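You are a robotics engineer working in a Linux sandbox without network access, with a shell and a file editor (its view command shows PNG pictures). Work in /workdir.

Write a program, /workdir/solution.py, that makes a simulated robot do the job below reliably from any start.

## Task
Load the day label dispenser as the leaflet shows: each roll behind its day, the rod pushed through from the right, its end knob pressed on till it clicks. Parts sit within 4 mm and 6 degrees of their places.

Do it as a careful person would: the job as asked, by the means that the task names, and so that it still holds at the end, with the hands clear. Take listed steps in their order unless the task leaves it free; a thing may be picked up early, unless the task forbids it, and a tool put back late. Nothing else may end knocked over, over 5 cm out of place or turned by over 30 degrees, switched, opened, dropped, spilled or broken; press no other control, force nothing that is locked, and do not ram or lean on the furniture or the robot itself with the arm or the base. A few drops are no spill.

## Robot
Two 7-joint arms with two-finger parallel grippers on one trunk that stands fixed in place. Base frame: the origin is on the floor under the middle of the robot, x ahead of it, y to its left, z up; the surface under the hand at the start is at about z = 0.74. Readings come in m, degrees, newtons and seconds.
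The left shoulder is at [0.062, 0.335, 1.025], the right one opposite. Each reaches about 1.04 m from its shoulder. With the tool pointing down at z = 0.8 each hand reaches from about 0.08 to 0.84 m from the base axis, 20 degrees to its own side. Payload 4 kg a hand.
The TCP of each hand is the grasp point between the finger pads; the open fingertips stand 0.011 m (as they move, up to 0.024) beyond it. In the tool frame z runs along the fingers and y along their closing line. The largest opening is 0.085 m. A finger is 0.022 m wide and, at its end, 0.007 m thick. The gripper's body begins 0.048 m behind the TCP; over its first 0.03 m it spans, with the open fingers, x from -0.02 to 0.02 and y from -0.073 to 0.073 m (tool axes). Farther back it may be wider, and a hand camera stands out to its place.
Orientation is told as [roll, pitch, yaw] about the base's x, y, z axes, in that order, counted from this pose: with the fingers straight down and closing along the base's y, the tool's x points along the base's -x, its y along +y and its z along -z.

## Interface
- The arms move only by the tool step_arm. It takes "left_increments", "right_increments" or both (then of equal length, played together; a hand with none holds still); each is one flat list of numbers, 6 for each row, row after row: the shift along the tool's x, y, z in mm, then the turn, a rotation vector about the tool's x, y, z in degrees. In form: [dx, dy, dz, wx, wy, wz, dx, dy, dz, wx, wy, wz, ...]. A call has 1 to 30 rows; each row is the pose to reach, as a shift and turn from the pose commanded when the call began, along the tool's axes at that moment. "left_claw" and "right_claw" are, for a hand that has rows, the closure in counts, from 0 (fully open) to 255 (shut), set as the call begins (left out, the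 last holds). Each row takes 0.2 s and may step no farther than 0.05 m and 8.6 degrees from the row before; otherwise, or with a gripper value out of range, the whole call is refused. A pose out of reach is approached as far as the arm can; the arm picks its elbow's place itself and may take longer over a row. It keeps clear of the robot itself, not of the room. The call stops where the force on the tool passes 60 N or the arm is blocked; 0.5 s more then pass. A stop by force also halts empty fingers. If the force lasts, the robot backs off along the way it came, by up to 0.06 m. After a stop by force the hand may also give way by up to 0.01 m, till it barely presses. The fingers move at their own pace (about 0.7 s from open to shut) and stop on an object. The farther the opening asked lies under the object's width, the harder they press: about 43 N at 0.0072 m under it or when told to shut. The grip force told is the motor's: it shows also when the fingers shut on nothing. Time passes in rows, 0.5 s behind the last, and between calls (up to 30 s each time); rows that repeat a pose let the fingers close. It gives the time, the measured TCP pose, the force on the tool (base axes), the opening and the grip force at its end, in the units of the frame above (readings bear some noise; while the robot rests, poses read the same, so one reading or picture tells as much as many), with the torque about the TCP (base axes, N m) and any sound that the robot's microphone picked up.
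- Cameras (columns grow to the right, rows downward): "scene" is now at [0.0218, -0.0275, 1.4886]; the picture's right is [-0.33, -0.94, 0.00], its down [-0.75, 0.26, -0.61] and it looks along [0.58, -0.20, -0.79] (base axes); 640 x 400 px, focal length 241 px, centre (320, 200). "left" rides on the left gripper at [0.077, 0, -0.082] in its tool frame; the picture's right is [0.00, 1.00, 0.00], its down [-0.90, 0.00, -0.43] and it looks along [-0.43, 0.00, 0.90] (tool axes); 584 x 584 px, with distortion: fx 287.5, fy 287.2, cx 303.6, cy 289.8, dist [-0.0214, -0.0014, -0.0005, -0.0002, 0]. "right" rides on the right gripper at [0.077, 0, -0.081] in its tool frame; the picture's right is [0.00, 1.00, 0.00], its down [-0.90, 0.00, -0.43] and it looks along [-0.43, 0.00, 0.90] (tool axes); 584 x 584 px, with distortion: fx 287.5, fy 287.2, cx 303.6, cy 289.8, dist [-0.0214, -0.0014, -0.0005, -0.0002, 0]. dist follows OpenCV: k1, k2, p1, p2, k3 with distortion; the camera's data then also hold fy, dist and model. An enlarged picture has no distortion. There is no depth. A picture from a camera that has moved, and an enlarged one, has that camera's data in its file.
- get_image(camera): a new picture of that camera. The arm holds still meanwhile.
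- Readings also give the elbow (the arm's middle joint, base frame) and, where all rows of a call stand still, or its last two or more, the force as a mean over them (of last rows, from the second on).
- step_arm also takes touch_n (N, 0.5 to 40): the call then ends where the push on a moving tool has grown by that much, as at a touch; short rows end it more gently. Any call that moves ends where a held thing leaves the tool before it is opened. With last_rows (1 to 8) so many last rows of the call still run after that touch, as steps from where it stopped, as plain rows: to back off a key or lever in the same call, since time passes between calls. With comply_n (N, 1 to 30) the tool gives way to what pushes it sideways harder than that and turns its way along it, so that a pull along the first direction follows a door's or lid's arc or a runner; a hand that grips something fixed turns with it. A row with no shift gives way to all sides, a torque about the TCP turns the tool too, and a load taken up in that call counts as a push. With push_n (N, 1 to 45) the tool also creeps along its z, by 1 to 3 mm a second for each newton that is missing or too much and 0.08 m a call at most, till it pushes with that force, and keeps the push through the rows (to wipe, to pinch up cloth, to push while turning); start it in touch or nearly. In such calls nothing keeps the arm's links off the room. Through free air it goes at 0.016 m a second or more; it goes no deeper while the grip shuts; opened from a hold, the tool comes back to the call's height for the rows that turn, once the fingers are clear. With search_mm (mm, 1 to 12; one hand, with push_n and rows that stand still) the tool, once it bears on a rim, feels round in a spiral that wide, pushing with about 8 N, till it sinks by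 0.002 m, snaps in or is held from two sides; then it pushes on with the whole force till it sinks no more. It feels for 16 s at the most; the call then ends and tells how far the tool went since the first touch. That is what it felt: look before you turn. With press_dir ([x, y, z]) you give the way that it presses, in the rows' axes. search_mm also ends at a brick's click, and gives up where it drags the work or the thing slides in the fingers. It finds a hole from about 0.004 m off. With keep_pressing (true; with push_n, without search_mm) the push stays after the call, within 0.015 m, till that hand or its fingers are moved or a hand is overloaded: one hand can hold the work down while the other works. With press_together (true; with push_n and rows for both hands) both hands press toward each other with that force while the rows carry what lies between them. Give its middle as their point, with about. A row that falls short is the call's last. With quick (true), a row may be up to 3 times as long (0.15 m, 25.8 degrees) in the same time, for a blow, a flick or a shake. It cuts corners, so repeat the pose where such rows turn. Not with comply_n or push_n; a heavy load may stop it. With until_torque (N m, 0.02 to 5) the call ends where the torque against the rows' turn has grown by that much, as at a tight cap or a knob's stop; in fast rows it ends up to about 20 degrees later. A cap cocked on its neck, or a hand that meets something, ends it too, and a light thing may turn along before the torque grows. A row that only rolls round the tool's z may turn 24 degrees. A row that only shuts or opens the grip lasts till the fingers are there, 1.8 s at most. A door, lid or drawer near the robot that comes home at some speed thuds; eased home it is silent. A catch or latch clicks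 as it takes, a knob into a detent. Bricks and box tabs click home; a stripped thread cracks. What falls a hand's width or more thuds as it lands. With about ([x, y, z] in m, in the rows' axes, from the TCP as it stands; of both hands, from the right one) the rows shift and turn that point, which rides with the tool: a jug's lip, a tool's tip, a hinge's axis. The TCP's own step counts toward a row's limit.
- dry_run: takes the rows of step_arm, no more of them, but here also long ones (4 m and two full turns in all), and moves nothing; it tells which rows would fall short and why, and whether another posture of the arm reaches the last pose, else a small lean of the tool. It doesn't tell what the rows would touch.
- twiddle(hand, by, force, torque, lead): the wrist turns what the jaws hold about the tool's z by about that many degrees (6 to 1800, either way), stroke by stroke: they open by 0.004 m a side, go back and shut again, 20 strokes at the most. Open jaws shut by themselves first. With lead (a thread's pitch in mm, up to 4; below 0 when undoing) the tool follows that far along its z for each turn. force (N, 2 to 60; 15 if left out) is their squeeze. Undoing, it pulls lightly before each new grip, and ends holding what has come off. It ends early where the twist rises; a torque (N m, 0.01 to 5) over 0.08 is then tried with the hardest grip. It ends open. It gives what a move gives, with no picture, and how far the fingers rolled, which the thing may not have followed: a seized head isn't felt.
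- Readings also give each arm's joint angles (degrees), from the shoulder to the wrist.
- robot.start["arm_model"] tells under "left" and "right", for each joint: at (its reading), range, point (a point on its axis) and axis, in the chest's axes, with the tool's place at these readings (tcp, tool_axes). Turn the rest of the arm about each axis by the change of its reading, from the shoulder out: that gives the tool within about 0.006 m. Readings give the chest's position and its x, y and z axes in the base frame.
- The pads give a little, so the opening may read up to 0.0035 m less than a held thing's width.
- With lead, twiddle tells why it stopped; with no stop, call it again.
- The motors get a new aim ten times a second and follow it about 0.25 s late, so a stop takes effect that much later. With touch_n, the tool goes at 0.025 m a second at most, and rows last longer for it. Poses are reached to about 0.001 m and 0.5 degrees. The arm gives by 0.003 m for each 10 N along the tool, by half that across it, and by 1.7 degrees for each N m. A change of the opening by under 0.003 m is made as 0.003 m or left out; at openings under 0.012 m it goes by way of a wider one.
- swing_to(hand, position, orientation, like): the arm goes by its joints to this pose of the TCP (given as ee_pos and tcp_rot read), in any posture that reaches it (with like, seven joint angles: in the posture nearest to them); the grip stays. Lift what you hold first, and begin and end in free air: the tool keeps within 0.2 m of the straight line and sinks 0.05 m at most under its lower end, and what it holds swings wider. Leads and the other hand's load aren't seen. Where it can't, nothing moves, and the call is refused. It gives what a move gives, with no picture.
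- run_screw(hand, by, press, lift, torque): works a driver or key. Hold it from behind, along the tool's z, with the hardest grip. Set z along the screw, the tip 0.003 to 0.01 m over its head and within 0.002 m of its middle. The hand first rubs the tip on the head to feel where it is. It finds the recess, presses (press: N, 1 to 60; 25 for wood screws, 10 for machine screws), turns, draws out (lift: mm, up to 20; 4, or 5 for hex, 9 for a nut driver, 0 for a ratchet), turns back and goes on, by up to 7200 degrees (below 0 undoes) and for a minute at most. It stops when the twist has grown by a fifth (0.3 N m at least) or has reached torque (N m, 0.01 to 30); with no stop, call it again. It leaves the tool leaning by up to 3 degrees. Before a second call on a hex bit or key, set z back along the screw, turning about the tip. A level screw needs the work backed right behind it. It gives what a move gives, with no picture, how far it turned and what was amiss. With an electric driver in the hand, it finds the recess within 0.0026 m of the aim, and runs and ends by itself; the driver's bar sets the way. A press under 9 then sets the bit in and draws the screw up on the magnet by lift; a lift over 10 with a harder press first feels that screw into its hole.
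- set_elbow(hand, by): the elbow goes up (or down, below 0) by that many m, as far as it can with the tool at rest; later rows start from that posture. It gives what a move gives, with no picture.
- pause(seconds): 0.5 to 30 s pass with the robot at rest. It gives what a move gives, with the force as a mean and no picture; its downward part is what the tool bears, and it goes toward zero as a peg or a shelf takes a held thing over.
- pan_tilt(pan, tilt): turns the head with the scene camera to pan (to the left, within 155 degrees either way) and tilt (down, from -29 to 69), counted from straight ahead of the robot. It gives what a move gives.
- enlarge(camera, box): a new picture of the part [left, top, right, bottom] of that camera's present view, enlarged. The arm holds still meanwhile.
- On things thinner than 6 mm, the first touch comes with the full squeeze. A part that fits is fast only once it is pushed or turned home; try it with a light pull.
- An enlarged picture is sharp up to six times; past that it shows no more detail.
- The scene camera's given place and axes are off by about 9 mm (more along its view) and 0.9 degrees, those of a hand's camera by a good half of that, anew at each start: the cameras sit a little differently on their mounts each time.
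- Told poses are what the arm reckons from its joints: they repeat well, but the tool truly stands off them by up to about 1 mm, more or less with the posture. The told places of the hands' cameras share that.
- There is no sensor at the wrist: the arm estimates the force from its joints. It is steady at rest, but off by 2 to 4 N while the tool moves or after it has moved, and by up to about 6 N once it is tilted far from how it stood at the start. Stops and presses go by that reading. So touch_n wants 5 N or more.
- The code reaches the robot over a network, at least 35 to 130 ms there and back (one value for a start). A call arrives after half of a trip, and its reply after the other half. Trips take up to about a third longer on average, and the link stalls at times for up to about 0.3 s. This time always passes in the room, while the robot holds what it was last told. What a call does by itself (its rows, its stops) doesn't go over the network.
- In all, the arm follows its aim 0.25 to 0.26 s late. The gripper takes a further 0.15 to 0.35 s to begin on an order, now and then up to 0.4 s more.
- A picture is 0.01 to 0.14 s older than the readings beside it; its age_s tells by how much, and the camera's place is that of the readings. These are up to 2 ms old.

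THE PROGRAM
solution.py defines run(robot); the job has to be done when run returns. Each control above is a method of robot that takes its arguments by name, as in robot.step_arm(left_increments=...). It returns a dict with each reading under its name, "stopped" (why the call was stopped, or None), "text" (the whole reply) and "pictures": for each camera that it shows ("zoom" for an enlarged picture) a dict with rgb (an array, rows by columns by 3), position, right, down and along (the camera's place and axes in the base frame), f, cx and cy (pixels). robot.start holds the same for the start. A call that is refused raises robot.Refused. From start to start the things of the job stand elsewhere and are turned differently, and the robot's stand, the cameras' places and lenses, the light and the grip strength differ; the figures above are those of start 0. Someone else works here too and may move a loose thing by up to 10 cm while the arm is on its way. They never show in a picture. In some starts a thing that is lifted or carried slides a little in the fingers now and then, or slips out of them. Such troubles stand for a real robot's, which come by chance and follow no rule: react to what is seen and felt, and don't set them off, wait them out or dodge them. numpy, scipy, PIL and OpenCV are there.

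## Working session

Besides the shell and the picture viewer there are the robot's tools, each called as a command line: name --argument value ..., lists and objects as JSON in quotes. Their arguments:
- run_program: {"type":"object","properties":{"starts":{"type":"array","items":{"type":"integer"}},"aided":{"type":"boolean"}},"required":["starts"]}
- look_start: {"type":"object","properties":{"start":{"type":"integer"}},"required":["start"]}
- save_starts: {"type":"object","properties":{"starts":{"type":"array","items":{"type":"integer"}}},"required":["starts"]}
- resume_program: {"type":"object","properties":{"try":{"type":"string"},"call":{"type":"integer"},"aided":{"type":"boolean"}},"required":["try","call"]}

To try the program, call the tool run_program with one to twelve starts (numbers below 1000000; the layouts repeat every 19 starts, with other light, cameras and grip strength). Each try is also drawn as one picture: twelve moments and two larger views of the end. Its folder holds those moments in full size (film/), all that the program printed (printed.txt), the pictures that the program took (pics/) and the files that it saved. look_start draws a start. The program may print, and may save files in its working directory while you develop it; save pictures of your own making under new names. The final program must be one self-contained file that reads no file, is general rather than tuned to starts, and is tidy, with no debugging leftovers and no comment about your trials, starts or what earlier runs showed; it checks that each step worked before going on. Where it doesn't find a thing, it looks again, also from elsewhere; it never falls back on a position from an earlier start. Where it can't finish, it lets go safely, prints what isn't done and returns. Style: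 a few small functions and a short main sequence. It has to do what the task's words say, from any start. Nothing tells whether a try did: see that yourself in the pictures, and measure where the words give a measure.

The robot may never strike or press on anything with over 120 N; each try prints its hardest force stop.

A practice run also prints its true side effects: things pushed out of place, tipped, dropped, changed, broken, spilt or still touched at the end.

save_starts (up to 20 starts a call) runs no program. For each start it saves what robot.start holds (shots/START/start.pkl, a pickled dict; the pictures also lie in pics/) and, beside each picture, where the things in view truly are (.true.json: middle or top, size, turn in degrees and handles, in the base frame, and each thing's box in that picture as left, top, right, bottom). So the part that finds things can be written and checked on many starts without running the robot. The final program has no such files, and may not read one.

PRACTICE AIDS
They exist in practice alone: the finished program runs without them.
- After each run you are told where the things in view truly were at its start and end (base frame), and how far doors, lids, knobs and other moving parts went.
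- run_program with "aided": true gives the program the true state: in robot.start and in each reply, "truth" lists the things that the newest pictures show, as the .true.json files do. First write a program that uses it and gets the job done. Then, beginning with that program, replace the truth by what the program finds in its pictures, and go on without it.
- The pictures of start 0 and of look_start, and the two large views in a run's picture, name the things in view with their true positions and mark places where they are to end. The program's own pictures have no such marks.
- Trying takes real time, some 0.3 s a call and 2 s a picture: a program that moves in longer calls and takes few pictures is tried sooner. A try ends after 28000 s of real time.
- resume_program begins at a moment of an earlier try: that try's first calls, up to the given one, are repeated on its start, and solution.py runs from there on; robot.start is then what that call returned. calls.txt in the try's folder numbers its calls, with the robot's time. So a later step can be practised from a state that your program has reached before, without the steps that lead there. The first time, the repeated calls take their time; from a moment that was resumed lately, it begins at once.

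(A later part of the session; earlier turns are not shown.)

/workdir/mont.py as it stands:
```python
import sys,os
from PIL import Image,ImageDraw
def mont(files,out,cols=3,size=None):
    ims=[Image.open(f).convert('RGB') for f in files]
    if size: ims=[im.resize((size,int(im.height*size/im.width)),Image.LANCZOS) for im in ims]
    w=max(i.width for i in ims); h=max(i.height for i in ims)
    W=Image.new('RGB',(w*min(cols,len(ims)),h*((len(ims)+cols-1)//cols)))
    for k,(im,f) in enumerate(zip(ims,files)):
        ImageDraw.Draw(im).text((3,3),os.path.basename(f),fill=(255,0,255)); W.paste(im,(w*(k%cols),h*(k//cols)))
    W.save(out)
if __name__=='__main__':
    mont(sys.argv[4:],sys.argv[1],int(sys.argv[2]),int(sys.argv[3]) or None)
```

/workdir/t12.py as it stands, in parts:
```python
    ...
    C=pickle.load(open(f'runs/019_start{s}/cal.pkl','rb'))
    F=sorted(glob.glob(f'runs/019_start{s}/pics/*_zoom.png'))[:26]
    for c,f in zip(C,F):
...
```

View /tmp/a.png

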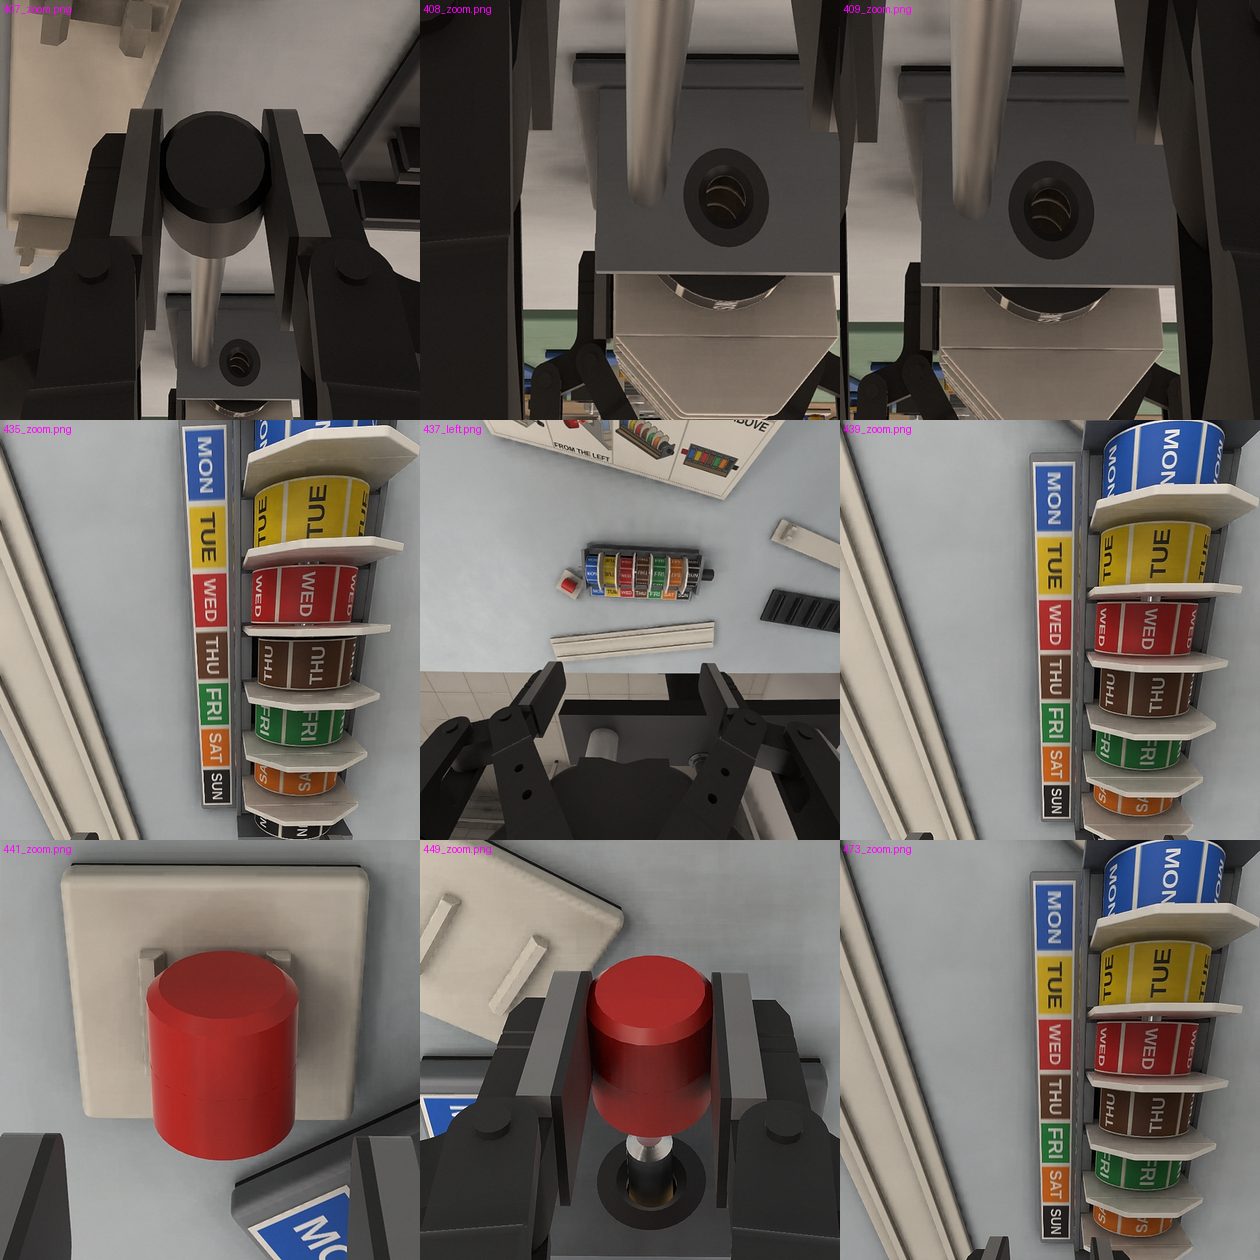

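View /tmp/b.png

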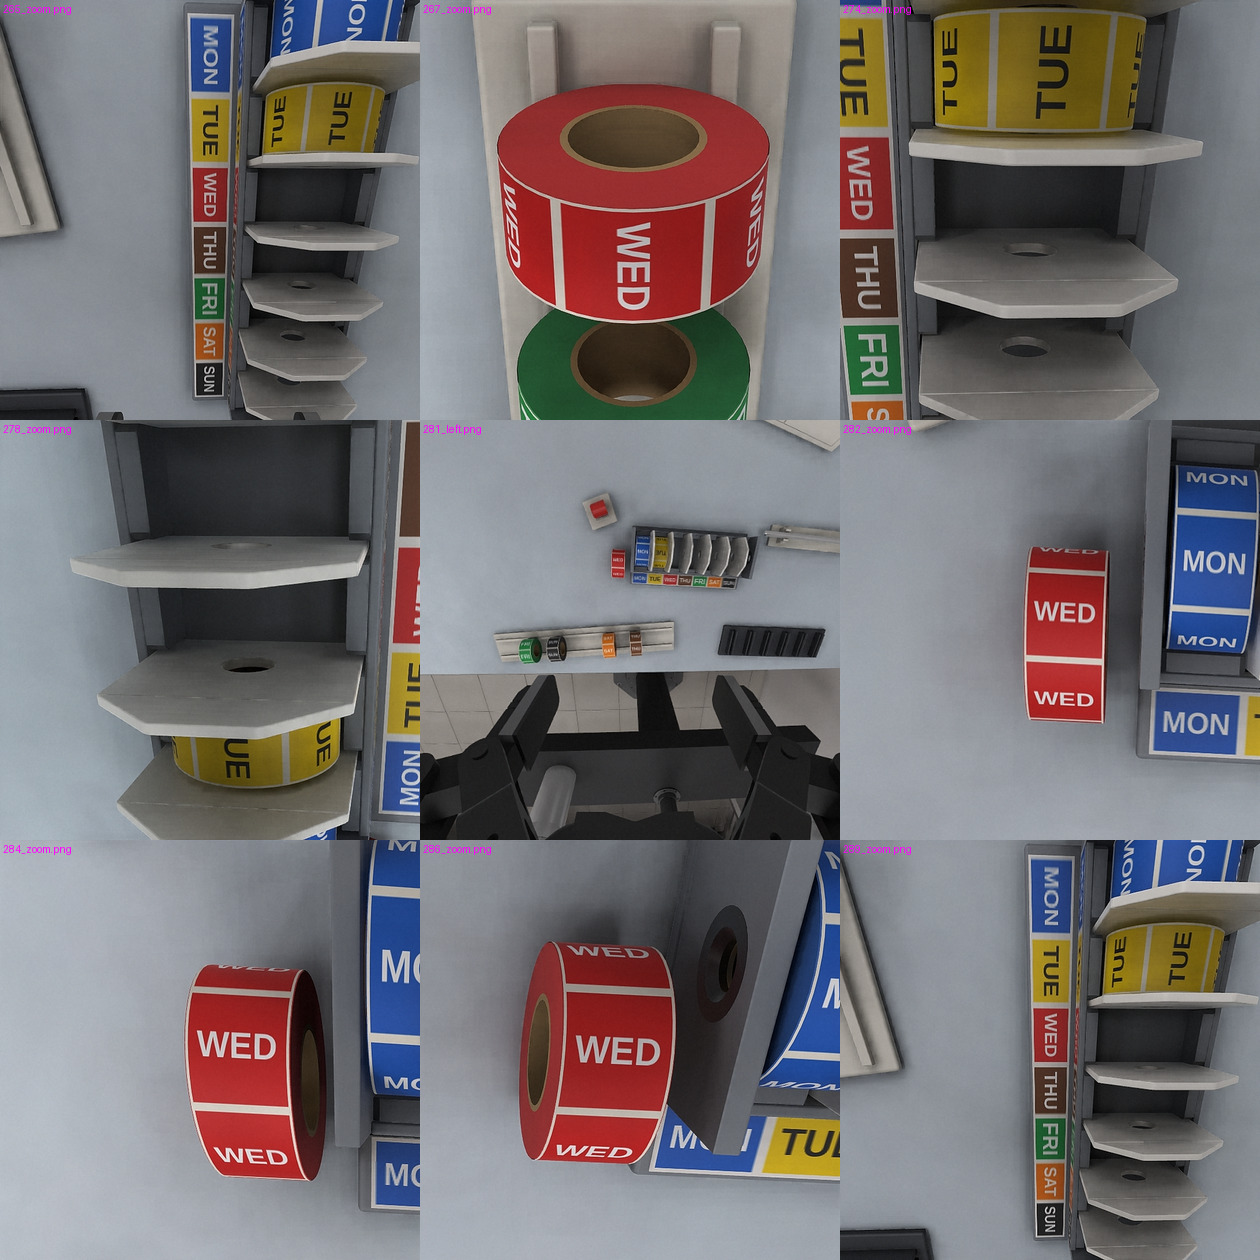

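run_program --starts '[2000,2001,2002,2003,2004,2005,2006,2007,2008,2009,2010,2011]' --aided false

```text
start 2000: the program ran to its end; ended at 670 s after 427 calls; force stops 0; side effects: none; picture: runs/054_start2000/film.png
truly, at the start (base frame, m): label dispenser middle [0.589, 0.196, 0.768], turned -87.0 degrees; roll divider middle [0.511, -0.097, 0.786], turned -99.0 degrees; roll divider middle [0.504, -0.138, 0.786], turned -99.0 degrees; roll divider middle [0.497, -0.18, 0.786], turned -99.0 degrees; roll divider middle [0.491, -0.221, 0.786], turned -99.0 degrees; roll divider middle [0.484, -0.263, 0.786], turned -99.0 degrees; roll divider middle [0.478, -0.304, 0.786], turned -99.0 degrees; monday label roll middle [0.417, 0.234, 0.773], turned 0.0 degrees; tuesday label roll middle [0.436, 0.067, 0.773], turned 0.0 degrees; wednesday label roll middle [0.397, 0.401, 0.773], turned 0.0 degrees; thursday label roll middle [0.43, 0.123, 0.773], turned 0.0 degrees; friday label roll middle [0.404, 0.345, 0.773], turned 0.0 degrees; saturday label roll middle [0.423, 0.178, 0.773], turned 0.0 degrees; sunday label roll middle [0.41, 0.289, 0.773], turned 0.0 degrees; dispenser rod middle [0.637, -0.154, 0.767], turned 162.0 degrees; end knob middle [0.563, 0.364, 0.76], turned -35.0 degrees
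truly, at the end (base frame, m): label dispenser middle [0.589, 0.199, 0.768], turned -94.0 degrees; roll divider middle [0.603, 0.276, 0.788], turned -94.0 degrees; roll divider middle [0.601, 0.245, 0.788], turned -94.0 degrees; roll divider middle [0.594, 0.152, 0.788], turned -94.0 degrees; roll divider middle [0.599, 0.214, 0.788], turned -94.0 degrees; roll divider middle [0.597, 0.183, 0.788], turned -94.0 degrees; roll divider middle [0.593, 0.121, 0.788], turned -94.0 degrees; monday label roll middle [0.605, 0.291, 0.776], turned -3.0 degrees; tuesday label roll middle [0.603, 0.26, 0.776], turned -4.0 degrees; wednesday label roll middle [0.601, 0.229, 0.776], turned 176.0 degrees; thursday label roll middle [0.598, 0.199, 0.776], turned -4.0 degrees; friday label roll middle [0.597, 0.167, 0.776], turned 176.0 degrees; saturday label roll middle [0.595, 0.135, 0.776], turned -4.0 degrees; sunday label roll middle [0.593, 0.105, 0.776], turned -4.0 degrees; dispenser rod middle [0.598, 0.192, 0.777], turned 176.0 degrees; end knob middle [0.607, 0.326, 0.777], turned -4.0 degrees

start 2001: the program ran to its end; ended at 762 s after 462 calls; force stops 0; side effects: none; picture: runs/054_start2001/film.png
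truly, at the start (base frame, m): label dispenser middle [0.544, 0.114, 0.768], turned -98.0 degrees; roll divider middle [0.421, -0.147, 0.786], turned -62.0 degrees; roll divider middle [0.441, -0.184, 0.786], turned -62.0 degrees; roll divider middle [0.461, -0.221, 0.786], turned -62.0 degrees; roll divider middle [0.481, -0.258, 0.786], turned -62.0 degrees; roll divider middle [0.501, -0.295, 0.786], turned -62.0 degrees; roll divider middle [0.52, -0.332, 0.786], turned -62.0 degrees; monday label roll middle [0.405, 0.253, 0.773], turned 0.0 degrees; tuesday label roll middle [0.389, 0.086, 0.773], turned 0.0 degrees; wednesday label roll middle [0.42, 0.42, 0.773], turned 0.0 degrees; thursday label roll middle [0.394, 0.142, 0.773], turned 0.0 degrees; friday label roll middle [0.415, 0.365, 0.773], turned 0.0 degrees; saturday label roll middle [0.4, 0.197, 0.773], turned 0.0 degrees; sunday label roll middle [0.41, 0.309, 0.773], turned 0.0 degrees; dispenser rod middle [0.694, -0.117, 0.767], turned -171.0 degrees; end knob middle [0.564, 0.305, 0.76], turned 3.0 degrees
truly, at the end (base frame, m): label dispenser middle [0.543, 0.12, 0.768], turned -97.0 degrees; roll divider middle [0.562, 0.196, 0.788], turned -97.0 degrees; roll divider middle [0.558, 0.165, 0.788], turned -97.0 degrees; roll divider middle [0.554, 0.134, 0.788], turned -97.0 degrees; roll divider middle [0.552, 0.104, 0.788], turned -97.0 degrees; roll divider middle [0.548, 0.073, 0.788], turned -97.0 degrees; roll divider middle [0.544, 0.042, 0.788], turned -97.0 degrees; monday label roll middle [0.564, 0.211, 0.776], turned -6.0 degrees; tuesday label roll middle [0.558, 0.18, 0.776], turned -7.0 degrees; wednesday label roll middle [0.558, 0.149, 0.776], turned -7.0 degrees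; thursday label roll middle [0.554, 0.119, 0.776], turned 173.0 degrees; friday label roll middle [0.55, 0.087, 0.776], turned 174.0 degrees; saturday label roll middle [0.546, 0.055, 0.775], turned 171.0 degrees; sunday label roll middle [0.541, 0.027, 0.776], turned -7.0 degrees; dispenser rod middle [0.552, 0.113, 0.777], turned 173.0 degrees; end knob middle [0.568, 0.246, 0.777], turned -7.0 degrees

start 2002: the program ran to its end; ended at 681 s after 404 calls; force stops 0; side effects: none; picture: runs/054_start2002/film.png
truly, at the start (base frame, m): label dispenser middle [0.615, 0.196, 0.768], turned -111.0 degrees; roll divider middle [0.577, -0.075, 0.786], turned -79.0 degrees; roll divider middle [0.585, -0.116, 0.786], turned -79.0 degrees; roll divider middle [0.593, -0.157, 0.786], turned -79.0 degrees; roll divider middle [0.601, -0.198, 0.786], turned -79.0 degrees; roll divider middle [0.61, -0.239, 0.786], turned -79.0 degrees; roll divider middle [0.618, -0.281, 0.786], turned -79.0 degrees; monday label roll middle [0.446, 0.292, 0.773], turned -88.0 degrees; tuesday label roll middle [0.444, 0.124, 0.773], turned -88.0 degrees; wednesday label roll middle [0.448, 0.46, 0.773], turned -89.0 degrees; thursday label roll middle [0.444, 0.18, 0.773], turned -89.0 degrees; friday label roll middle [0.447, 0.404, 0.773], turned -88.0 degrees; saturday label roll middle [0.445, 0.236, 0.773], turned -88.0 degrees; sunday label roll middle [0.446, 0.348, 0.773], turned -89.0 degrees; dispenser rod middle [0.769, -0.062, 0.767], turned 176.0 degrees; end knob middle [0.638, 0.447, 0.76], turned -36.0 degrees
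truly, at the end (base frame, m): label dispenser middle [0.614, 0.197, 0.768], turned -110.0 degrees; roll divider middle [0.65, 0.266, 0.788], turned -110.0 degrees; roll divider middle [0.639, 0.237, 0.788], turned -110.0 degrees; roll divider middle [0.629, 0.208, 0.788], turned -110.0 degrees; roll divider middle [0.618, 0.179, 0.788], turned -110.0 degrees; roll divider middle [0.606, 0.15, 0.788], turned -110.0 degrees; roll divider middle [0.595, 0.121, 0.788], turned -110.0 degrees; monday label roll middle [0.655, 0.28, 0.776], turned -21.0 degrees; tuesday label roll middle [0.645, 0.251, 0.776], turned 160.0 degrees; wednesday label roll middle [0.634, 0.222, 0.776], turned 160.0 degrees; thursday label roll middle [0.625, 0.193, 0.776], turned 160.0 degrees; friday label roll middle [0.612, 0.164, 0.776], turned 159.0 degrees; saturday label roll middle [0.602, 0.134, 0.776], turned 160.0 degrees; sunday label roll middle [0.59, 0.106, 0.776], turned -20.0 degrees; dispenser rod middle [0.62, 0.188, 0.777], turned 160.0 degrees; end knob middle [0.667, 0.314, 0.777], turned -20.0 degrees

start 2003: the program ran to its end; ended at 713 s after 415 calls; force stops 0; side effects: none; picture: runs/054_start2003/film.png
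truly, at the start (base frame, m): label dispenser middle [0.714, -0.016, 0.768], turned -82.0 degrees; roll divider middle [0.544, -0.28, 0.786], turned -60.0 degrees; roll divider middle [0.565, -0.316, 0.786], turned -60.0 degrees; roll divider middle [0.586, -0.353, 0.786], turned -60.0 degrees; roll divider middle [0.608, -0.389, 0.786], turned -60.0 degrees; roll divider middle [0.629, -0.425, 0.786], turned -60.0 degrees; roll divider middle [0.65, -0.461, 0.786], turned -60.0 degrees; monday label roll middle [0.534, 0.096, 0.773], turned -86.0 degrees; tuesday label roll middle [0.523, -0.072, 0.773], turned -86.0 degrees; wednesday label roll middle [0.544, 0.263, 0.773], turned -88.0 degrees; thursday label roll middle [0.526, -0.016, 0.773], turned -88.0 degrees; friday label roll middle [0.541, 0.208, 0.773], turned -86.0 degrees; saturday label roll middle [0.53, 0.04, 0.773], turned -86.0 degrees; sunday label roll middle [0.537, 0.152, 0.773], turned -90.0 degrees; dispenser rod middle [0.751, -0.361, 0.767], turned 173.0 degrees; end knob middle [0.799, 0.205, 0.76], turned 17.0 degrees
truly, at the end (base frame, m): label dispenser middle [0.71, -0.013, 0.768], turned -92.0 degrees; roll divider middle [0.718, -0.09, 0.788], turned -92.0 degrees; roll divider middle [0.722, 0.065, 0.788], turned -91.0 degrees; roll divider middle [0.722, 0.034, 0.788], turned -91.0 degrees; roll divider middle [0.718, -0.059, 0.788], turned -92.0 degrees; monday label roll middle [0.723, 0.081, 0.776], turned -2.0 degrees; tuesday label roll middle [0.723, 0.049, 0.776], turned -1.0 degrees; wednesday label roll middle [0.723, 0.018, 0.776], turned 178.0 degrees; thursday label roll middle [0.722, -0.012, 0.776], turned -1.0 degrees; friday label roll middle [0.721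, -0.044, 0.776], turned 179.0 degrees; saturday label roll middle [0.718, -0.074, 0.776], turned 179.0 degrees; sunday label roll middle [0.717, -0.106, 0.776], turned 179.0 degrees; dispenser rod middle [0.72, -0.019, 0.777], turned 178.0 degrees; end knob middle [0.723, 0.115, 0.777], turned -2.0 degrees; divider stand middle [0.597, -0.37, 0.751], turned -59.0 degrees; roll rest middle [0.533, 0.096, 0.746], turned -94.0 degrees

start 2004: the program ran to its end; ended at 618 s after 398 calls; force stops 0; side effects: none; picture: runs/054_start2004/film.png
truly, at the start (base frame, m): label dispenser middle [0.536, 0.176, 0.768], turned -95.0 degrees; roll divider middle [0.525, 0.001, 0.786], turned -100.0 degrees; roll divider middle [0.518, -0.041, 0.786], turned -100.0 degrees; roll divider middle [0.511, -0.082, 0.786], turned -100.0 degrees; roll divider middle [0.504, -0.124, 0.786], turned -100.0 degrees; roll divider middle [0.496, -0.165, 0.786], turned -100.0 degrees; roll divider middle [0.489, -0.206, 0.786], turned -100.0 degrees; monday label roll middle [0.403, 0.267, 0.773], turned 0.0 degrees; tuesday label roll middle [0.399, 0.099, 0.773], turned 0.0 degrees; wednesday label roll middle [0.408, 0.435, 0.773], turned 0.0 degrees; thursday label roll middle [0.4, 0.155, 0.773], turned 0.0 degrees; friday label roll middle [0.406, 0.379, 0.773], turned 0.0 degrees; saturday label roll middle [0.402, 0.211, 0.773], turned 0.0 degrees; sunday label roll middle [0.405, 0.323, 0.773], turned 0.0 degrees; dispenser rod middle [0.669, -0.048, 0.767], turned 174.0 degrees; end knob middle [0.589, 0.398, 0.76], turned -2.0 degrees
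truly, at the end (base frame, m): label dispenser middle [0.537, 0.181, 0.768], turned -95.0 degrees; roll divider middle [0.552, 0.257, 0.788], turned -95.0 degrees; roll divider middle [0.55, 0.226, 0.788], turned -95.0 degrees; roll divider middle [0.547, 0.195, 0.788], turned -95.0 degrees; roll divider middle [0.545, 0.165, 0.788], turned -95.0 degrees; roll divider middle [0.543, 0.134, 0.788], turned -95.0 degrees; roll divider middle [0.54, 0.102, 0.788], turned -94.0 degrees; monday label roll middle [0.552, 0.272, 0.776], turned -5.0 degrees; tuesday label roll middle [0.55, 0.241, 0.776], turned -6.0 degrees; wednesday label roll middle [0.548, 0.21, 0.776], turned -5.0 degrees; thursday label roll middle [0.547, 0.179, 0.776], turned 175.0 degrees; friday label roll middle [0.545, 0.148, 0.776], turned 175.0 degrees; saturday label roll middle [0.541, 0.117, 0.775], turned 172.0 degrees; sunday label roll middle [0.54, 0.086, 0.776], turned 176.0 degrees; dispenser rod middle [0.546, 0.172, 0.777], turned 175.0 degrees; end knob middle [0.557, 0.306, 0.777], turned -5.0 degrees

start 2005: the program ran to its end; ended at 640 s after 395 calls; force stops 0; side effects: none; picture: runs/054_start2005/film.png
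truly, at the start (base frame, m): label dispenser middle [0.605, 0.03, 0.768], turned -88.0 degrees; roll divider middle [0.603, -0.193, 0.786], turned -94.0 degrees; roll divider middle [0.6, -0.235, 0.786], turned -94.0 degrees; roll divider middle [0.597, -0.277, 0.786], turned -94.0 degrees; roll divider middle [0.595, -0.319, 0.786], turned -94.0 degrees; roll divider middle [0.592, -0.361, 0.786], turned -94.0 degrees; roll divider middle [0.589, -0.403, 0.786], turned -94.0 degrees; monday label roll middle [0.452, 0.141, 0.773], turned -86.0 degrees; tuesday label roll middle [0.479, -0.024, 0.773], turned -86.0 degrees; wednesday label roll middle [0.426, 0.307, 0.773], turned -86.0 degrees; thursday label roll middle [0.47, 0.031, 0.773], turned -86.0 degrees; friday label roll middle [0.434, 0.252, 0.773], turned -86.0 degrees; saturday label roll middle [0.461, 0.086, 0.773], turned -86.0 degrees; sunday label roll middle [0.443, 0.197, 0.773], turned -86.0 degrees; dispenser rod middle [0.69, -0.316, 0.767], turned 180.0 degrees; end knob middle [0.571, 0.254, 0.76], turned -26.0 degrees
truly, at the end (base frame, m): label dispenser middle [0.604, 0.035, 0.768], turned -88.0 degrees; roll divider middle [0.611, 0.112, 0.788], turned -88.0 degrees; roll divider middle [0.612, 0.082, 0.788], turned -88.0 degrees; roll divider middle [0.613, 0.051, 0.788], turned -88.0 degrees; roll divider middle [0.613, 0.02, 0.788], turned -88.0 degrees; roll divider middle [0.616, -0.042, 0.788], turned -88.0 degrees; monday label roll middle [0.609, 0.128, 0.776], turned 2.0 degrees; tuesday label roll middle [0.611, 0.098, 0.776], turned 4.0 degrees; wednesday label roll middle [0.61, 0.065, 0.776], turned 2.0 degrees; thursday label roll middle [0.613, 0.034, 0.776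], turned -178.0 degrees; friday label roll middle [0.616, 0.003, 0.776], turned -179.0 degrees; saturday label roll middle [0.615, -0.028, 0.776], turned 3.0 degrees; sunday label roll middle [0.617, -0.059, 0.776], turned 2.0 degrees; dispenser rod middle [0.614, 0.029, 0.777], turned -178.0 degrees; end knob middle [0.609, 0.163, 0.777], turned 2.0 degrees; divider stand middle [0.596, -0.297, 0.751], turned -94.0 degrees

start 2006: the program ran to its end; ended at 642 s after 398 calls; force stops 0; side effects: none; picture: runs/054_start2006/film.png
truly, at the start (base frame, m): label dispenser middle [0.592, 0.182, 0.768], turned -100.0 degrees; roll divider middle [0.561, -0.079, 0.786], turned -116.0 degrees; roll divider middle [0.542, -0.117, 0.786], turned -116.0 degrees; roll divider middle [0.524, -0.154, 0.786], turned -116.0 degrees; roll divider middle [0.505, -0.192, 0.786], turned -116.0 degrees; roll divider middle [0.487, -0.23, 0.786], turned -116.0 degrees; roll divider middle [0.468, -0.268, 0.786], turned -116.0 degrees; monday label roll middle [0.428, 0.215, 0.773], turned 0.0 degrees; tuesday label roll middle [0.425, 0.047, 0.773], turned 0.0 degrees; wednesday label roll middle [0.431, 0.383, 0.773], turned 0.0 degrees; thursday label roll middle [0.426, 0.103, 0.773], turned 0.0 degrees; friday label roll middle [0.43, 0.327, 0.773], turned 0.0 degrees; saturday label roll middle [0.427, 0.159, 0.773], turned 0.0 degrees; sunday label roll middle [0.429, 0.271, 0.773], turned 0.0 degrees; dispenser rod middle [0.694, -0.127, 0.767], turned -170.0 degrees; end knob middle [0.685, 0.414, 0.76], turned 3.0 degrees
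truly, at the end (base frame, m): label dispenser middle [0.592, 0.185, 0.768], turned -100.0 degrees; roll divider middle [0.594, 0.137, 0.788], turned -100.0 degrees; roll divider middle [0.615, 0.259, 0.788], turned -100.0 degrees; roll divider middle [0.609, 0.229, 0.788], turned -100.0 degrees; roll divider middle [0.604, 0.198, 0.788], turned -99.0 degrees; roll divider middle [0.598, 0.168, 0.788], turned -100.0 degrees; roll divider middle [0.588, 0.106, 0.788], turned -100.0 degrees; monday label roll middle [0.617, 0.275, 0.776], turned 170.0 degrees; tuesday label roll middle [0.612, 0.244, 0.776], turned 171.0 degrees; wednesday label roll middle [0.608, 0.212, 0.776], turned 170.0 degrees; thursday label roll middle [0.602, 0.182, 0.776], turned 171.0 degrees; friday label roll middle [0.599, 0.152, 0.776], turned 170.0 degrees; saturday label roll middle [0.592, 0.121, 0.776], turned 170.0 degrees; sunday label roll middle [0.588, 0.09, 0.776], turned 170.0 degrees; dispenser rod middle [0.6, 0.175, 0.777], turned 170.0 degrees; end knob middle [0.623, 0.308, 0.777], turned -10.0 degrees

start 2007: the program ran to its end; ended at 746 s after 435 calls; force stops 0; side effects: none; picture: runs/054_start2007/film.png
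truly, at the start (base frame, m): label dispenser middle [0.73, 0.102, 0.768], turned -85.0 degrees; roll divider middle [0.629, -0.068, 0.786], turned -76.0 degrees; roll divider middle [0.639, -0.109, 0.786], turned -76.0 degrees; roll divider middle [0.649, -0.15, 0.786], turned -76.0 degrees; roll divider middle [0.659, -0.19, 0.786], turned -76.0 degrees; roll divider middle [0.669, -0.231, 0.786], turned -76.0 degrees; roll divider middle [0.679, -0.272, 0.786], turned -76.0 degrees; monday label roll middle [0.558, 0.227, 0.773], turned -88.0 degrees; tuesday label roll middle [0.562, 0.059, 0.773], turned -88.0 degrees; wednesday label roll middle [0.554, 0.395, 0.773], turned -89.0 degrees; thursday label roll middle [0.561, 0.115, 0.773], turned -89.0 degrees; friday label roll middle [0.556, 0.339, 0.773], turned -88.0 degrees; saturday label roll middle [0.559, 0.171, 0.773], turned -88.0 degrees; sunday label roll middle [0.557, 0.283, 0.773], turned -89.0 degrees; dispenser rod middle [0.856, -0.035, 0.767], turned -170.0 degrees; end knob middle [0.851, 0.27, 0.76], turned -26.0 degrees
truly, at the end (base frame, m): label dispenser middle [0.729, 0.105, 0.768], turned -85.0 degrees; roll divider middle [0.732, 0.183, 0.788], turned -85.0 degrees; roll divider middle [0.735, 0.152, 0.788], turned -85.0 degrees; roll divider middle [0.737, 0.121, 0.788], turned -85.0 degrees; roll divider middle [0.745, 0.028, 0.788], turned -84.0 degrees; roll divider middle [0.739, 0.09, 0.788], turned -85.0 degrees; roll divider middle [0.742, 0.059, 0.788], turned -85.0 degrees; monday label roll middle [0.732, 0.198, 0.776], turned -175.0 degrees; tuesday label roll middle [0.734, 0.167, 0.776], turned -176.0 degrees; wednesday label roll middle [0.736, 0.137, 0.776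], turned -174.0 degrees; thursday label roll middle [0.741, 0.105, 0.776], turned -175.0 degrees; friday label roll middle [0.744, 0.074, 0.776], turned 5.0 degrees; saturday label roll middle [0.747, 0.044, 0.776], turned 5.0 degrees; sunday label roll middle [0.749, 0.014, 0.776], turned 5.0 degrees; dispenser rod middle [0.739, 0.099, 0.777], turned 5.0 degrees; end knob middle [0.727, 0.233, 0.777], turned 5.0 degrees

start 2008: the program ran to its end; ended at 639 s after 405 calls; force stops 0; side effects: none; picture: runs/054_start2008/film.png
truly, at the start (base frame, m): label dispenser middle [0.57, 0.064, 0.768], turned -84.0 degrees; roll divider middle [0.507, -0.105, 0.786], turned -92.0 degrees; roll divider middle [0.505, -0.147, 0.786], turned -92.0 degrees; roll divider middle [0.503, -0.189, 0.786], turned -92.0 degrees; roll divider middle [0.501, -0.231, 0.786], turned -92.0 degrees; roll divider middle [0.5, -0.273, 0.786], turned -92.0 degrees; roll divider middle [0.498, -0.315, 0.786], turned -92.0 degrees; monday label roll middle [0.4, 0.205, 0.773], turned -86.0 degrees; tuesday label roll middle [0.417, 0.038, 0.773], turned -86.0 degrees; wednesday label roll middle [0.383, 0.372, 0.773], turned -86.0 degrees; thursday label roll middle [0.411, 0.094, 0.773], turned -86.0 degrees; friday label roll middle [0.388, 0.317, 0.773], turned -86.0 degrees; saturday label roll middle [0.406, 0.149, 0.773], turned -86.0 degrees; sunday label roll middle [0.394, 0.261, 0.773], turned -86.0 degrees; dispenser rod middle [0.614, -0.224, 0.767], turned -168.0 degrees; end knob middle [0.509, 0.321, 0.76], turned 12.0 degrees
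truly, at the end (base frame, m): label dispenser middle [0.569, 0.073, 0.768], turned -96.0 degrees; roll divider middle [0.586, 0.149, 0.788], turned -96.0 degrees; roll divider middle [0.583, 0.119, 0.788], turned -96.0 degrees; roll divider middle [0.579, 0.088, 0.788], turned -96.0 degrees; roll divider middle [0.577, 0.057, 0.788], turned -96.0 degrees; roll divider middle [0.573, 0.026, 0.788], turned -96.0 degrees; roll divider middle [0.571, -0.005, 0.788], turned -96.0 degrees; monday label roll middle [0.587, 0.165, 0.776], turned -6.0 degrees; tuesday label roll middle [0.584, 0.132, 0.776], turned -6.0 degrees; wednesday label roll middle [0.58, 0.103, 0.776], turned -7.0 degrees; thursday label roll middle [0.578, 0.072, 0.776], turned -6.0 degrees; friday label roll middle [0.573, 0.041, 0.776], turned -6.0 degrees; saturday label roll middle [0.571, 0.01, 0.776], turned -4.0 degrees; sunday label roll middle [0.568, -0.021, 0.776], turned 174.0 degrees; dispenser rod middle [0.577, 0.066, 0.777], turned 174.0 degrees; end knob middle [0.591, 0.2, 0.777], turned -6.0 degrees

start 2009: the program ran to its end; ended at 645 s after 394 calls; force stops 0; side effects: none; picture: runs/054_start2009/film.png
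truly, at the start (base frame, m): label dispenser middle [0.683, 0.002, 0.768], turned -93.0 degrees; roll divider middle [0.503, -0.115, 0.786], turned -93.0 degrees; roll divider middle [0.501, -0.157, 0.786], turned -93.0 degrees; roll divider middle [0.499, -0.199, 0.786], turned -93.0 degrees; roll divider middle [0.497, -0.24, 0.786], turned -93.0 degrees; roll divider middle [0.495, -0.282, 0.786], turned -93.0 degrees; roll divider middle [0.493, -0.324, 0.786], turned -93.0 degrees; monday label roll middle [0.504, 0.217, 0.773], turned -89.0 degrees; tuesday label roll middle [0.515, 0.049, 0.773], turned -89.0 degrees; wednesday label roll middle [0.493, 0.384, 0.773], turned -90.0 degrees; thursday label roll middle [0.511, 0.105, 0.773], turned -90.0 degrees; friday label roll middle [0.496, 0.328, 0.773], turned -89.0 degrees; saturday label roll middle [0.508, 0.161, 0.773], turned -89.0 degrees; sunday label roll middle [0.5, 0.273, 0.773], turned -90.0 degrees; dispenser rod middle [0.723, -0.268, 0.767], turned 176.0 degrees; end knob middle [0.767, 0.171, 0.76], turned 19.0 degrees
truly, at the end (base frame, m): label dispenser middle [0.681, 0.008, 0.768], turned -92.0 degrees; roll divider middle [0.694, 0.085, 0.788], turned -92.0 degrees; roll divider middle [0.693, 0.054, 0.788], turned -92.0 degrees; roll divider middle [0.692, 0.023, 0.788], turned -92.0 degrees; roll divider middle [0.69, -0.008, 0.788], turned -92.0 degrees; roll divider middle [0.689, -0.039, 0.788], turned -92.0 degrees; roll divider middle [0.689, -0.07, 0.788], turned -92.0 degrees; monday label roll middle [0.692, 0.101, 0.776], turned -2.0 degrees; tuesday label roll middle [0.691, 0.069, 0.776], turned -1.0 degrees; wednesday label roll middle [0.694, 0.037, 0.776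], turned 178.0 degrees; thursday label roll middle [0.692, 0.006, 0.776], turned 178.0 degrees; friday label roll middle [0.692, -0.025, 0.776], turned -2.0 degrees; saturday label roll middle [0.69, -0.055, 0.776], turned 178.0 degrees; sunday label roll middle [0.69, -0.085, 0.776], turned -2.0 degrees; dispenser rod middle [0.691, 0.001, 0.777], turned 178.0 degrees; end knob middle [0.695, 0.135, 0.777], turned -2.0 degrees

start 2010: the program ran to its end; ended at 660 s after 404 calls; force stops 0; side effects: none; picture: runs/054_start2010/film.png
truly, at the start (base frame, m): label dispenser middle [0.63, 0.131, 0.768], turned -97.0 degrees; roll divider middle [0.537, -0.113, 0.786], turned -60.0 degrees; roll divider middle [0.558, -0.15, 0.786], turned -60.0 degrees; roll divider middle [0.578, -0.186, 0.786], turned -60.0 degrees; roll divider middle [0.599, -0.222, 0.786], turned -60.0 degrees; roll divider middle [0.62, -0.259, 0.786], turned -60.0 degrees; roll divider middle [0.641, -0.295, 0.786], turned -60.0 degrees; monday label roll middle [0.497, 0.216, 0.773], turned 0.0 degrees; tuesday label roll middle [0.49, 0.048, 0.773], turned 0.0 degrees; wednesday label roll middle [0.504, 0.384, 0.773], turned 0.0 degrees; thursday label roll middle [0.492, 0.104, 0.773], turned 0.0 degrees; friday label roll middle [0.502, 0.328, 0.773], turned 0.0 degrees; saturday label roll middle [0.495, 0.16, 0.773], turned 0.0 degrees; sunday label roll middle [0.5, 0.272, 0.773], turned 0.0 degrees; dispenser rod middle [0.733, -0.162, 0.767], turned -174.0 degrees; end knob middle [0.653, 0.303, 0.76], turned -20.0 degrees
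truly, at the end (base frame, m): label dispenser middle [0.629, 0.136, 0.768], turned -97.0 degrees; roll divider middle [0.648, 0.212, 0.788], turned -97.0 degrees; roll divider middle [0.644, 0.181, 0.788], turned -97.0 degrees; roll divider middle [0.64, 0.15, 0.788], turned -97.0 degrees; roll divider middle [0.629, 0.058, 0.788], turned -97.0 degrees; roll divider middle [0.636, 0.119, 0.788], turned -97.0 degrees; roll divider middle [0.633, 0.089, 0.788], turned -97.0 degrees; monday label roll middle [0.649, 0.227, 0.776], turned -7.0 degrees; tuesday label roll middle [0.644, 0.197, 0.776], turned -7.0 degrees; wednesday label roll middle [0.641, 0.165, 0.776], turned -7.0 degrees; thursday label roll middle [0.638, 0.135, 0.776], turned 173.0 degrees; friday label roll middle [0.636, 0.104, 0.776], turned 174.0 degrees; saturday label roll middle [0.63, 0.074, 0.776], turned -7.0 degrees; sunday label roll middle [0.627, 0.041, 0.776], turned -7.0 degrees; dispenser rod middle [0.638, 0.129, 0.777], turned 173.0 degrees; end knob middle [0.654, 0.262, 0.777], turned -7.0 degrees

start 2011: the program ran to its end; ended at 779 s after 499 calls; force stops 0; side effects: none; picture: runs/054_start2011/film.png
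truly, at the start (base frame, m): label dispenser middle [0.668, 0.119, 0.768], turned -65.0 degrees; roll divider middle [0.426, -0.046, 0.786], turned -87.0 degrees; roll divider middle [0.428, -0.088, 0.786], turned -87.0 degrees; roll divider middle [0.43, -0.13, 0.786], turned -87.0 degrees; roll divider middle [0.432, -0.172, 0.786], turned -87.0 degrees; roll divider middle [0.434, -0.214, 0.786], turned -87.0 degrees; roll divider middle [0.436, -0.256, 0.786], turned -87.0 degrees; monday label roll middle [0.5, 0.22, 0.773], turned -88.0 degrees; tuesday label roll middle [0.515, 0.053, 0.773], turned -88.0 degrees; wednesday label roll middle [0.485, 0.388, 0.773], turned -88.0 degrees; thursday label roll middle [0.51, 0.109, 0.773], turned -88.0 degrees; friday label roll middle [0.49, 0.332, 0.773], turned -88.0 degrees; saturday label roll middle [0.505, 0.164, 0.773], turned -88.0 degrees; sunday label roll middle [0.495, 0.276, 0.773], turned -88.0 degrees; dispenser rod middle [0.693, -0.201, 0.767], turned 165.0 degrees; end knob middle [0.698, 0.349, 0.76], turned -32.0 degrees
truly, at the end (base frame, m): label dispenser middle [0.659, 0.129, 0.768], turned -63.0 degrees; roll divider middle [0.633, 0.203, 0.788], turned -63.0 degrees; roll divider middle [0.647, 0.175, 0.788], turned -63.0 degrees; roll divider middle [0.661, 0.148, 0.788], turned -63.0 degrees; roll divider middle [0.674, 0.12, 0.788], turned -63.0 degrees; roll divider middle [0.689, 0.093, 0.788], turned -63.0 degrees; roll divider middle [0.702, 0.064, 0.788], turned -63.0 degrees; monday label roll middle [0.626, 0.216, 0.776], turned 27.0 degrees; tuesday label roll middle [0.639, 0.188, 0.776], turned -153.0 degrees; wednesday label roll middle [0.654, 0.161, 0.776],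 turned -153.0 degrees; thursday label roll middle [0.669, 0.134, 0.776], turned -153.0 degrees; friday label roll middle [0.683, 0.106, 0.776], turned -153.0 degrees; saturday label roll middle [0.697, 0.078, 0.776], turned -154.0 degrees; sunday label roll middle [0.711, 0.051, 0.776], turned 27.0 degrees; dispenser rod middle [0.67, 0.128, 0.777], turned -153.0 degrees; end knob middle [0.61, 0.248, 0.777], turned 27.0 degrees
```

```bash
cd /workdir; for d in runs/054_*; do echo "$d printed=$(wc -c < $d/printed.txt) enlarge=$(grep -c enlarge $d/calls.txt) whole-pictures at: $(grep get_image $d/calls.txt | awk '{printf "%d(#%d) ", $2, $1}')"; done; python mont.py /tmp/a.png 2 440 $(for s in 2003 2005; do ls runs/054_start$s/pics/*.png | tail -2 | head -1; done); for s in 2001 2007 2011; do echo $s; ls runs/054_start$s/pics/*.png | xargs -n1 basename | sed 's/_zoom.png//' | tail -62 | tr '\n' ' '; echo; done
```

```text
runs/054_start2000 printed=0 enlarge=116 whole-pictures at: 1(#2) 2(#4) 99(#49) 109(#57) 122(#63) 140(#73) 149(#77) 165(#83) 
runs/054_start2001 printed=0 enlarge=111 whole-pictures at: 1(#2) 2(#4) 129(#51) 132(#54) 141(#58) 160(#68) 698(#420) 
runs/054_start2002 printed=0 enlarge=106 whole-pictures at: 1(#2) 2(#4) 139(#49) 143(#52) 157(#58) 172(#67) 
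runs/054_start2003 printed=0 enlarge=108 whole-pictures at: 1(#2) 2(#4) 98(#45) 102(#48) 122(#56) 139(#65) 
runs/054_start2004 printed=0 enlarge=104 whole-pictures at: 1(#2) 2(#4) 105(#51) 109(#54) 117(#58) 136(#68) 
runs/054_start2005 printed=0 enlarge=104 whole-pictures at: 1(#2) 2(#4) 99(#47) 102(#50) 111(#54) 130(#64) 
runs/054_start2006 printed=0 enlarge=105 whole-pictures at: 1(#2) 2(#4) 102(#49) 106(#52) 119(#58) 138(#68) 
runs/054_start2007 printed=0 enlarge=117 whole-pictures at: 1(#2) 2(#4) 115(#45) 118(#48) 132(#54) 148(#63) 544(#330) 563(#339) 
runs/054_start2008 printed=0 enlarge=106 whole-pictures at: 1(#2) 2(#4) 100(#49) 103(#52) 113(#56) 131(#66) 
runs/054_start2009 printed=0 enlarge=103 whole-pictures at: 1(#2) 2(#4) 101(#45) 104(#48) 114(#52) 130(#61) 
runs/054_start2010 printed=0 enlarge=106 whole-pictures at: 1(#2) 2(#4) 140(#47) 143(#50) 156(#56) 170(#66) 
runs/054_start2011 printed=0 enlarge=111 whole-pictures at: 1(#2) 2(#4) 99(#47) 103(#50) 112(#54) 129(#63) 606(#391) 712(#454) 
2001
185 187 194 195 205 207 209 215 216 226 229 232 238 239 249 251 253 260 261 270 272 274 281 282 291 293 296 302 303 312 315 317 323 324 334 336 338 344 345 355 357 359 365 366 376 379 381 392 393 394 407 409 418 456 462_left.png 463 465 467 469 479 503 505 
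2007
203 209 210 220 223 226 232 233 243 245 247 254 255 265 267 269 275 276 286 288 290 296 297 307 309 311 318 319 328 330 332 339 340 350 352 354 362 365 369_left.png 370 371 373 375 378_right.png 379 381 383 387 394 395 406 409 411 413 424 425 426 439 441 449 476 478 
2011
182 192 194 196 203 204 214 216 218 225 226 236 238 240 247 248 258 260 262 269 270 279 281 284 290 291 301 303 305 311 312 322 324 326 333 334 343 345 347 354 355 364 368 370 380 381 382 435_right.png 436 438 440 442 454 455 456 499 501_left.png 503 505 514 545 547 
```

View /tmp/a.png

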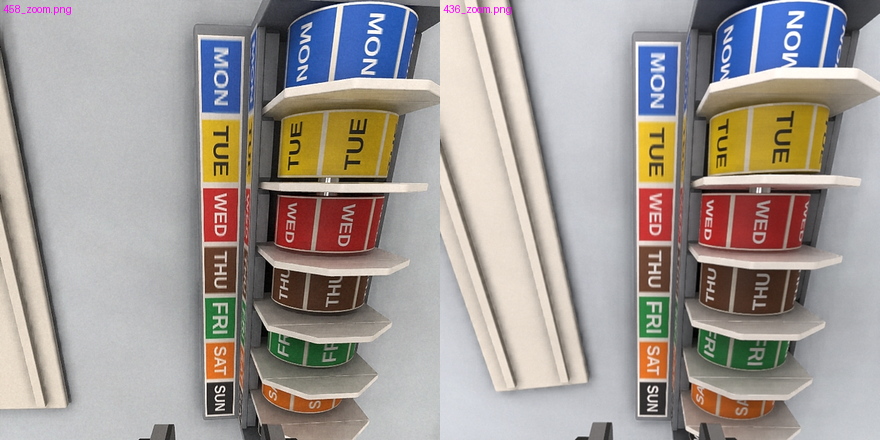

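```bash
cd /workdir; p(){ d=runs/054_start$1/pics; shift; for n in "$@"; do ls $d/${n}_*.png; done; }; python mont.py /tmp/a.png 4 340 $(p 2001 393 409 418 456 462 467 469 479); python mont.py /tmp/b.png 4 340 $(p 2007 354 362 365 369 371 378 381 394); python mont.py /tmp/c.png 4 340 $(p 2011 380 381 382 435 454 455 456 499); sed -n 340,392p runs/054_start2011/calls.txt | awk '{printf "%s:%s ", $1, $2}'; echo; sed -n 400,455p runs/054_start2011/calls.txt | awk '{printf "%s:%s ", $1, $2}'; echo; sed -n 375,421p runs/054_start2001/calls.txt | awk '{printf "%s:%s ", $1, $2}'
```

```text
340:526.3 341:526.8 342:528.4 343:531.7 344:532.9 345:534.2 346:535.1 347:537.0 348:538.4 349:539.5 350:541.1 351:542.4 352:543.5 353:545.1 354:546.5 355:547.8 356:549.4 357:550.7 358:552.0 359:553.8 360:555.1 361:556.3 362:557.8 363:559.1 364:560.4 365:562.3 366:563.6 367:564.7 368:566.2 369:567.5 370:569.0 371:570.9 372:572.3 373:573.7 374:575.2 375:576.6 376:577.9 377:579.8 378:581.1 379:582.5 380:584.3 381:585.6 382:586.9 383:588.5 384:590.0 385:595.2 386:597.9 387:600.3 388:601.4 389:602.8 390:606.5 391:606.6 392:607.3 
400:622.1 401:624.1 402:626.0 403:627.1 404:630.2 405:635.5 406:636.3 407:638.4 408:640.2 409:640.2 410:640.3 411:640.7 412:642.2 413:645.6 414:647.1 415:648.6 416:650.0 417:651.1 418:652.9 419:659.4 420:662.9 421:665.5 422:668.3 423:669.2 424:670.2 425:671.6 426:672.6 427:674.5 428:675.2 429:676.2 430:677.4 431:678.3 432:679.4 433:680.4 434:681.9 435:682.9 436:684.3 437:685.8 438:686.8 439:687.7 440:689.1 441:690.1 442:691.9 443:692.9 444:693.6 445:695.6 446:697.6 447:698.9 448:700.4 449:702.5 450:706.3 451:708.4 452:708.5 453:712.9 454:712.9 455:718.9 
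375:638.7 376:641.1 377:641.2 378:643.1 379:645.9 380:648.1 381:649.9 382:651.2 383:652.2 384:653.0 385:653.8 386:654.6 387:655.4 388:656.1 389:656.9 390:657.7 391:658.5 392:659.3 393:660.1 394:660.8 395:661.6 396:662.4 397:663.2 398:664.0 399:664.7 400:665.5 401:666.3 402:667.1 403:667.9 404:668.6 405:669.4 406:670.2 407:671.5 408:672.3 409:673.0 410:675.2 411:677.0 412:682.3 413:684.7 414:684.8 415:690.7 416:692.9 417:694.0 418:695.4 419:698.8 420:698.9 421:699.5 
```

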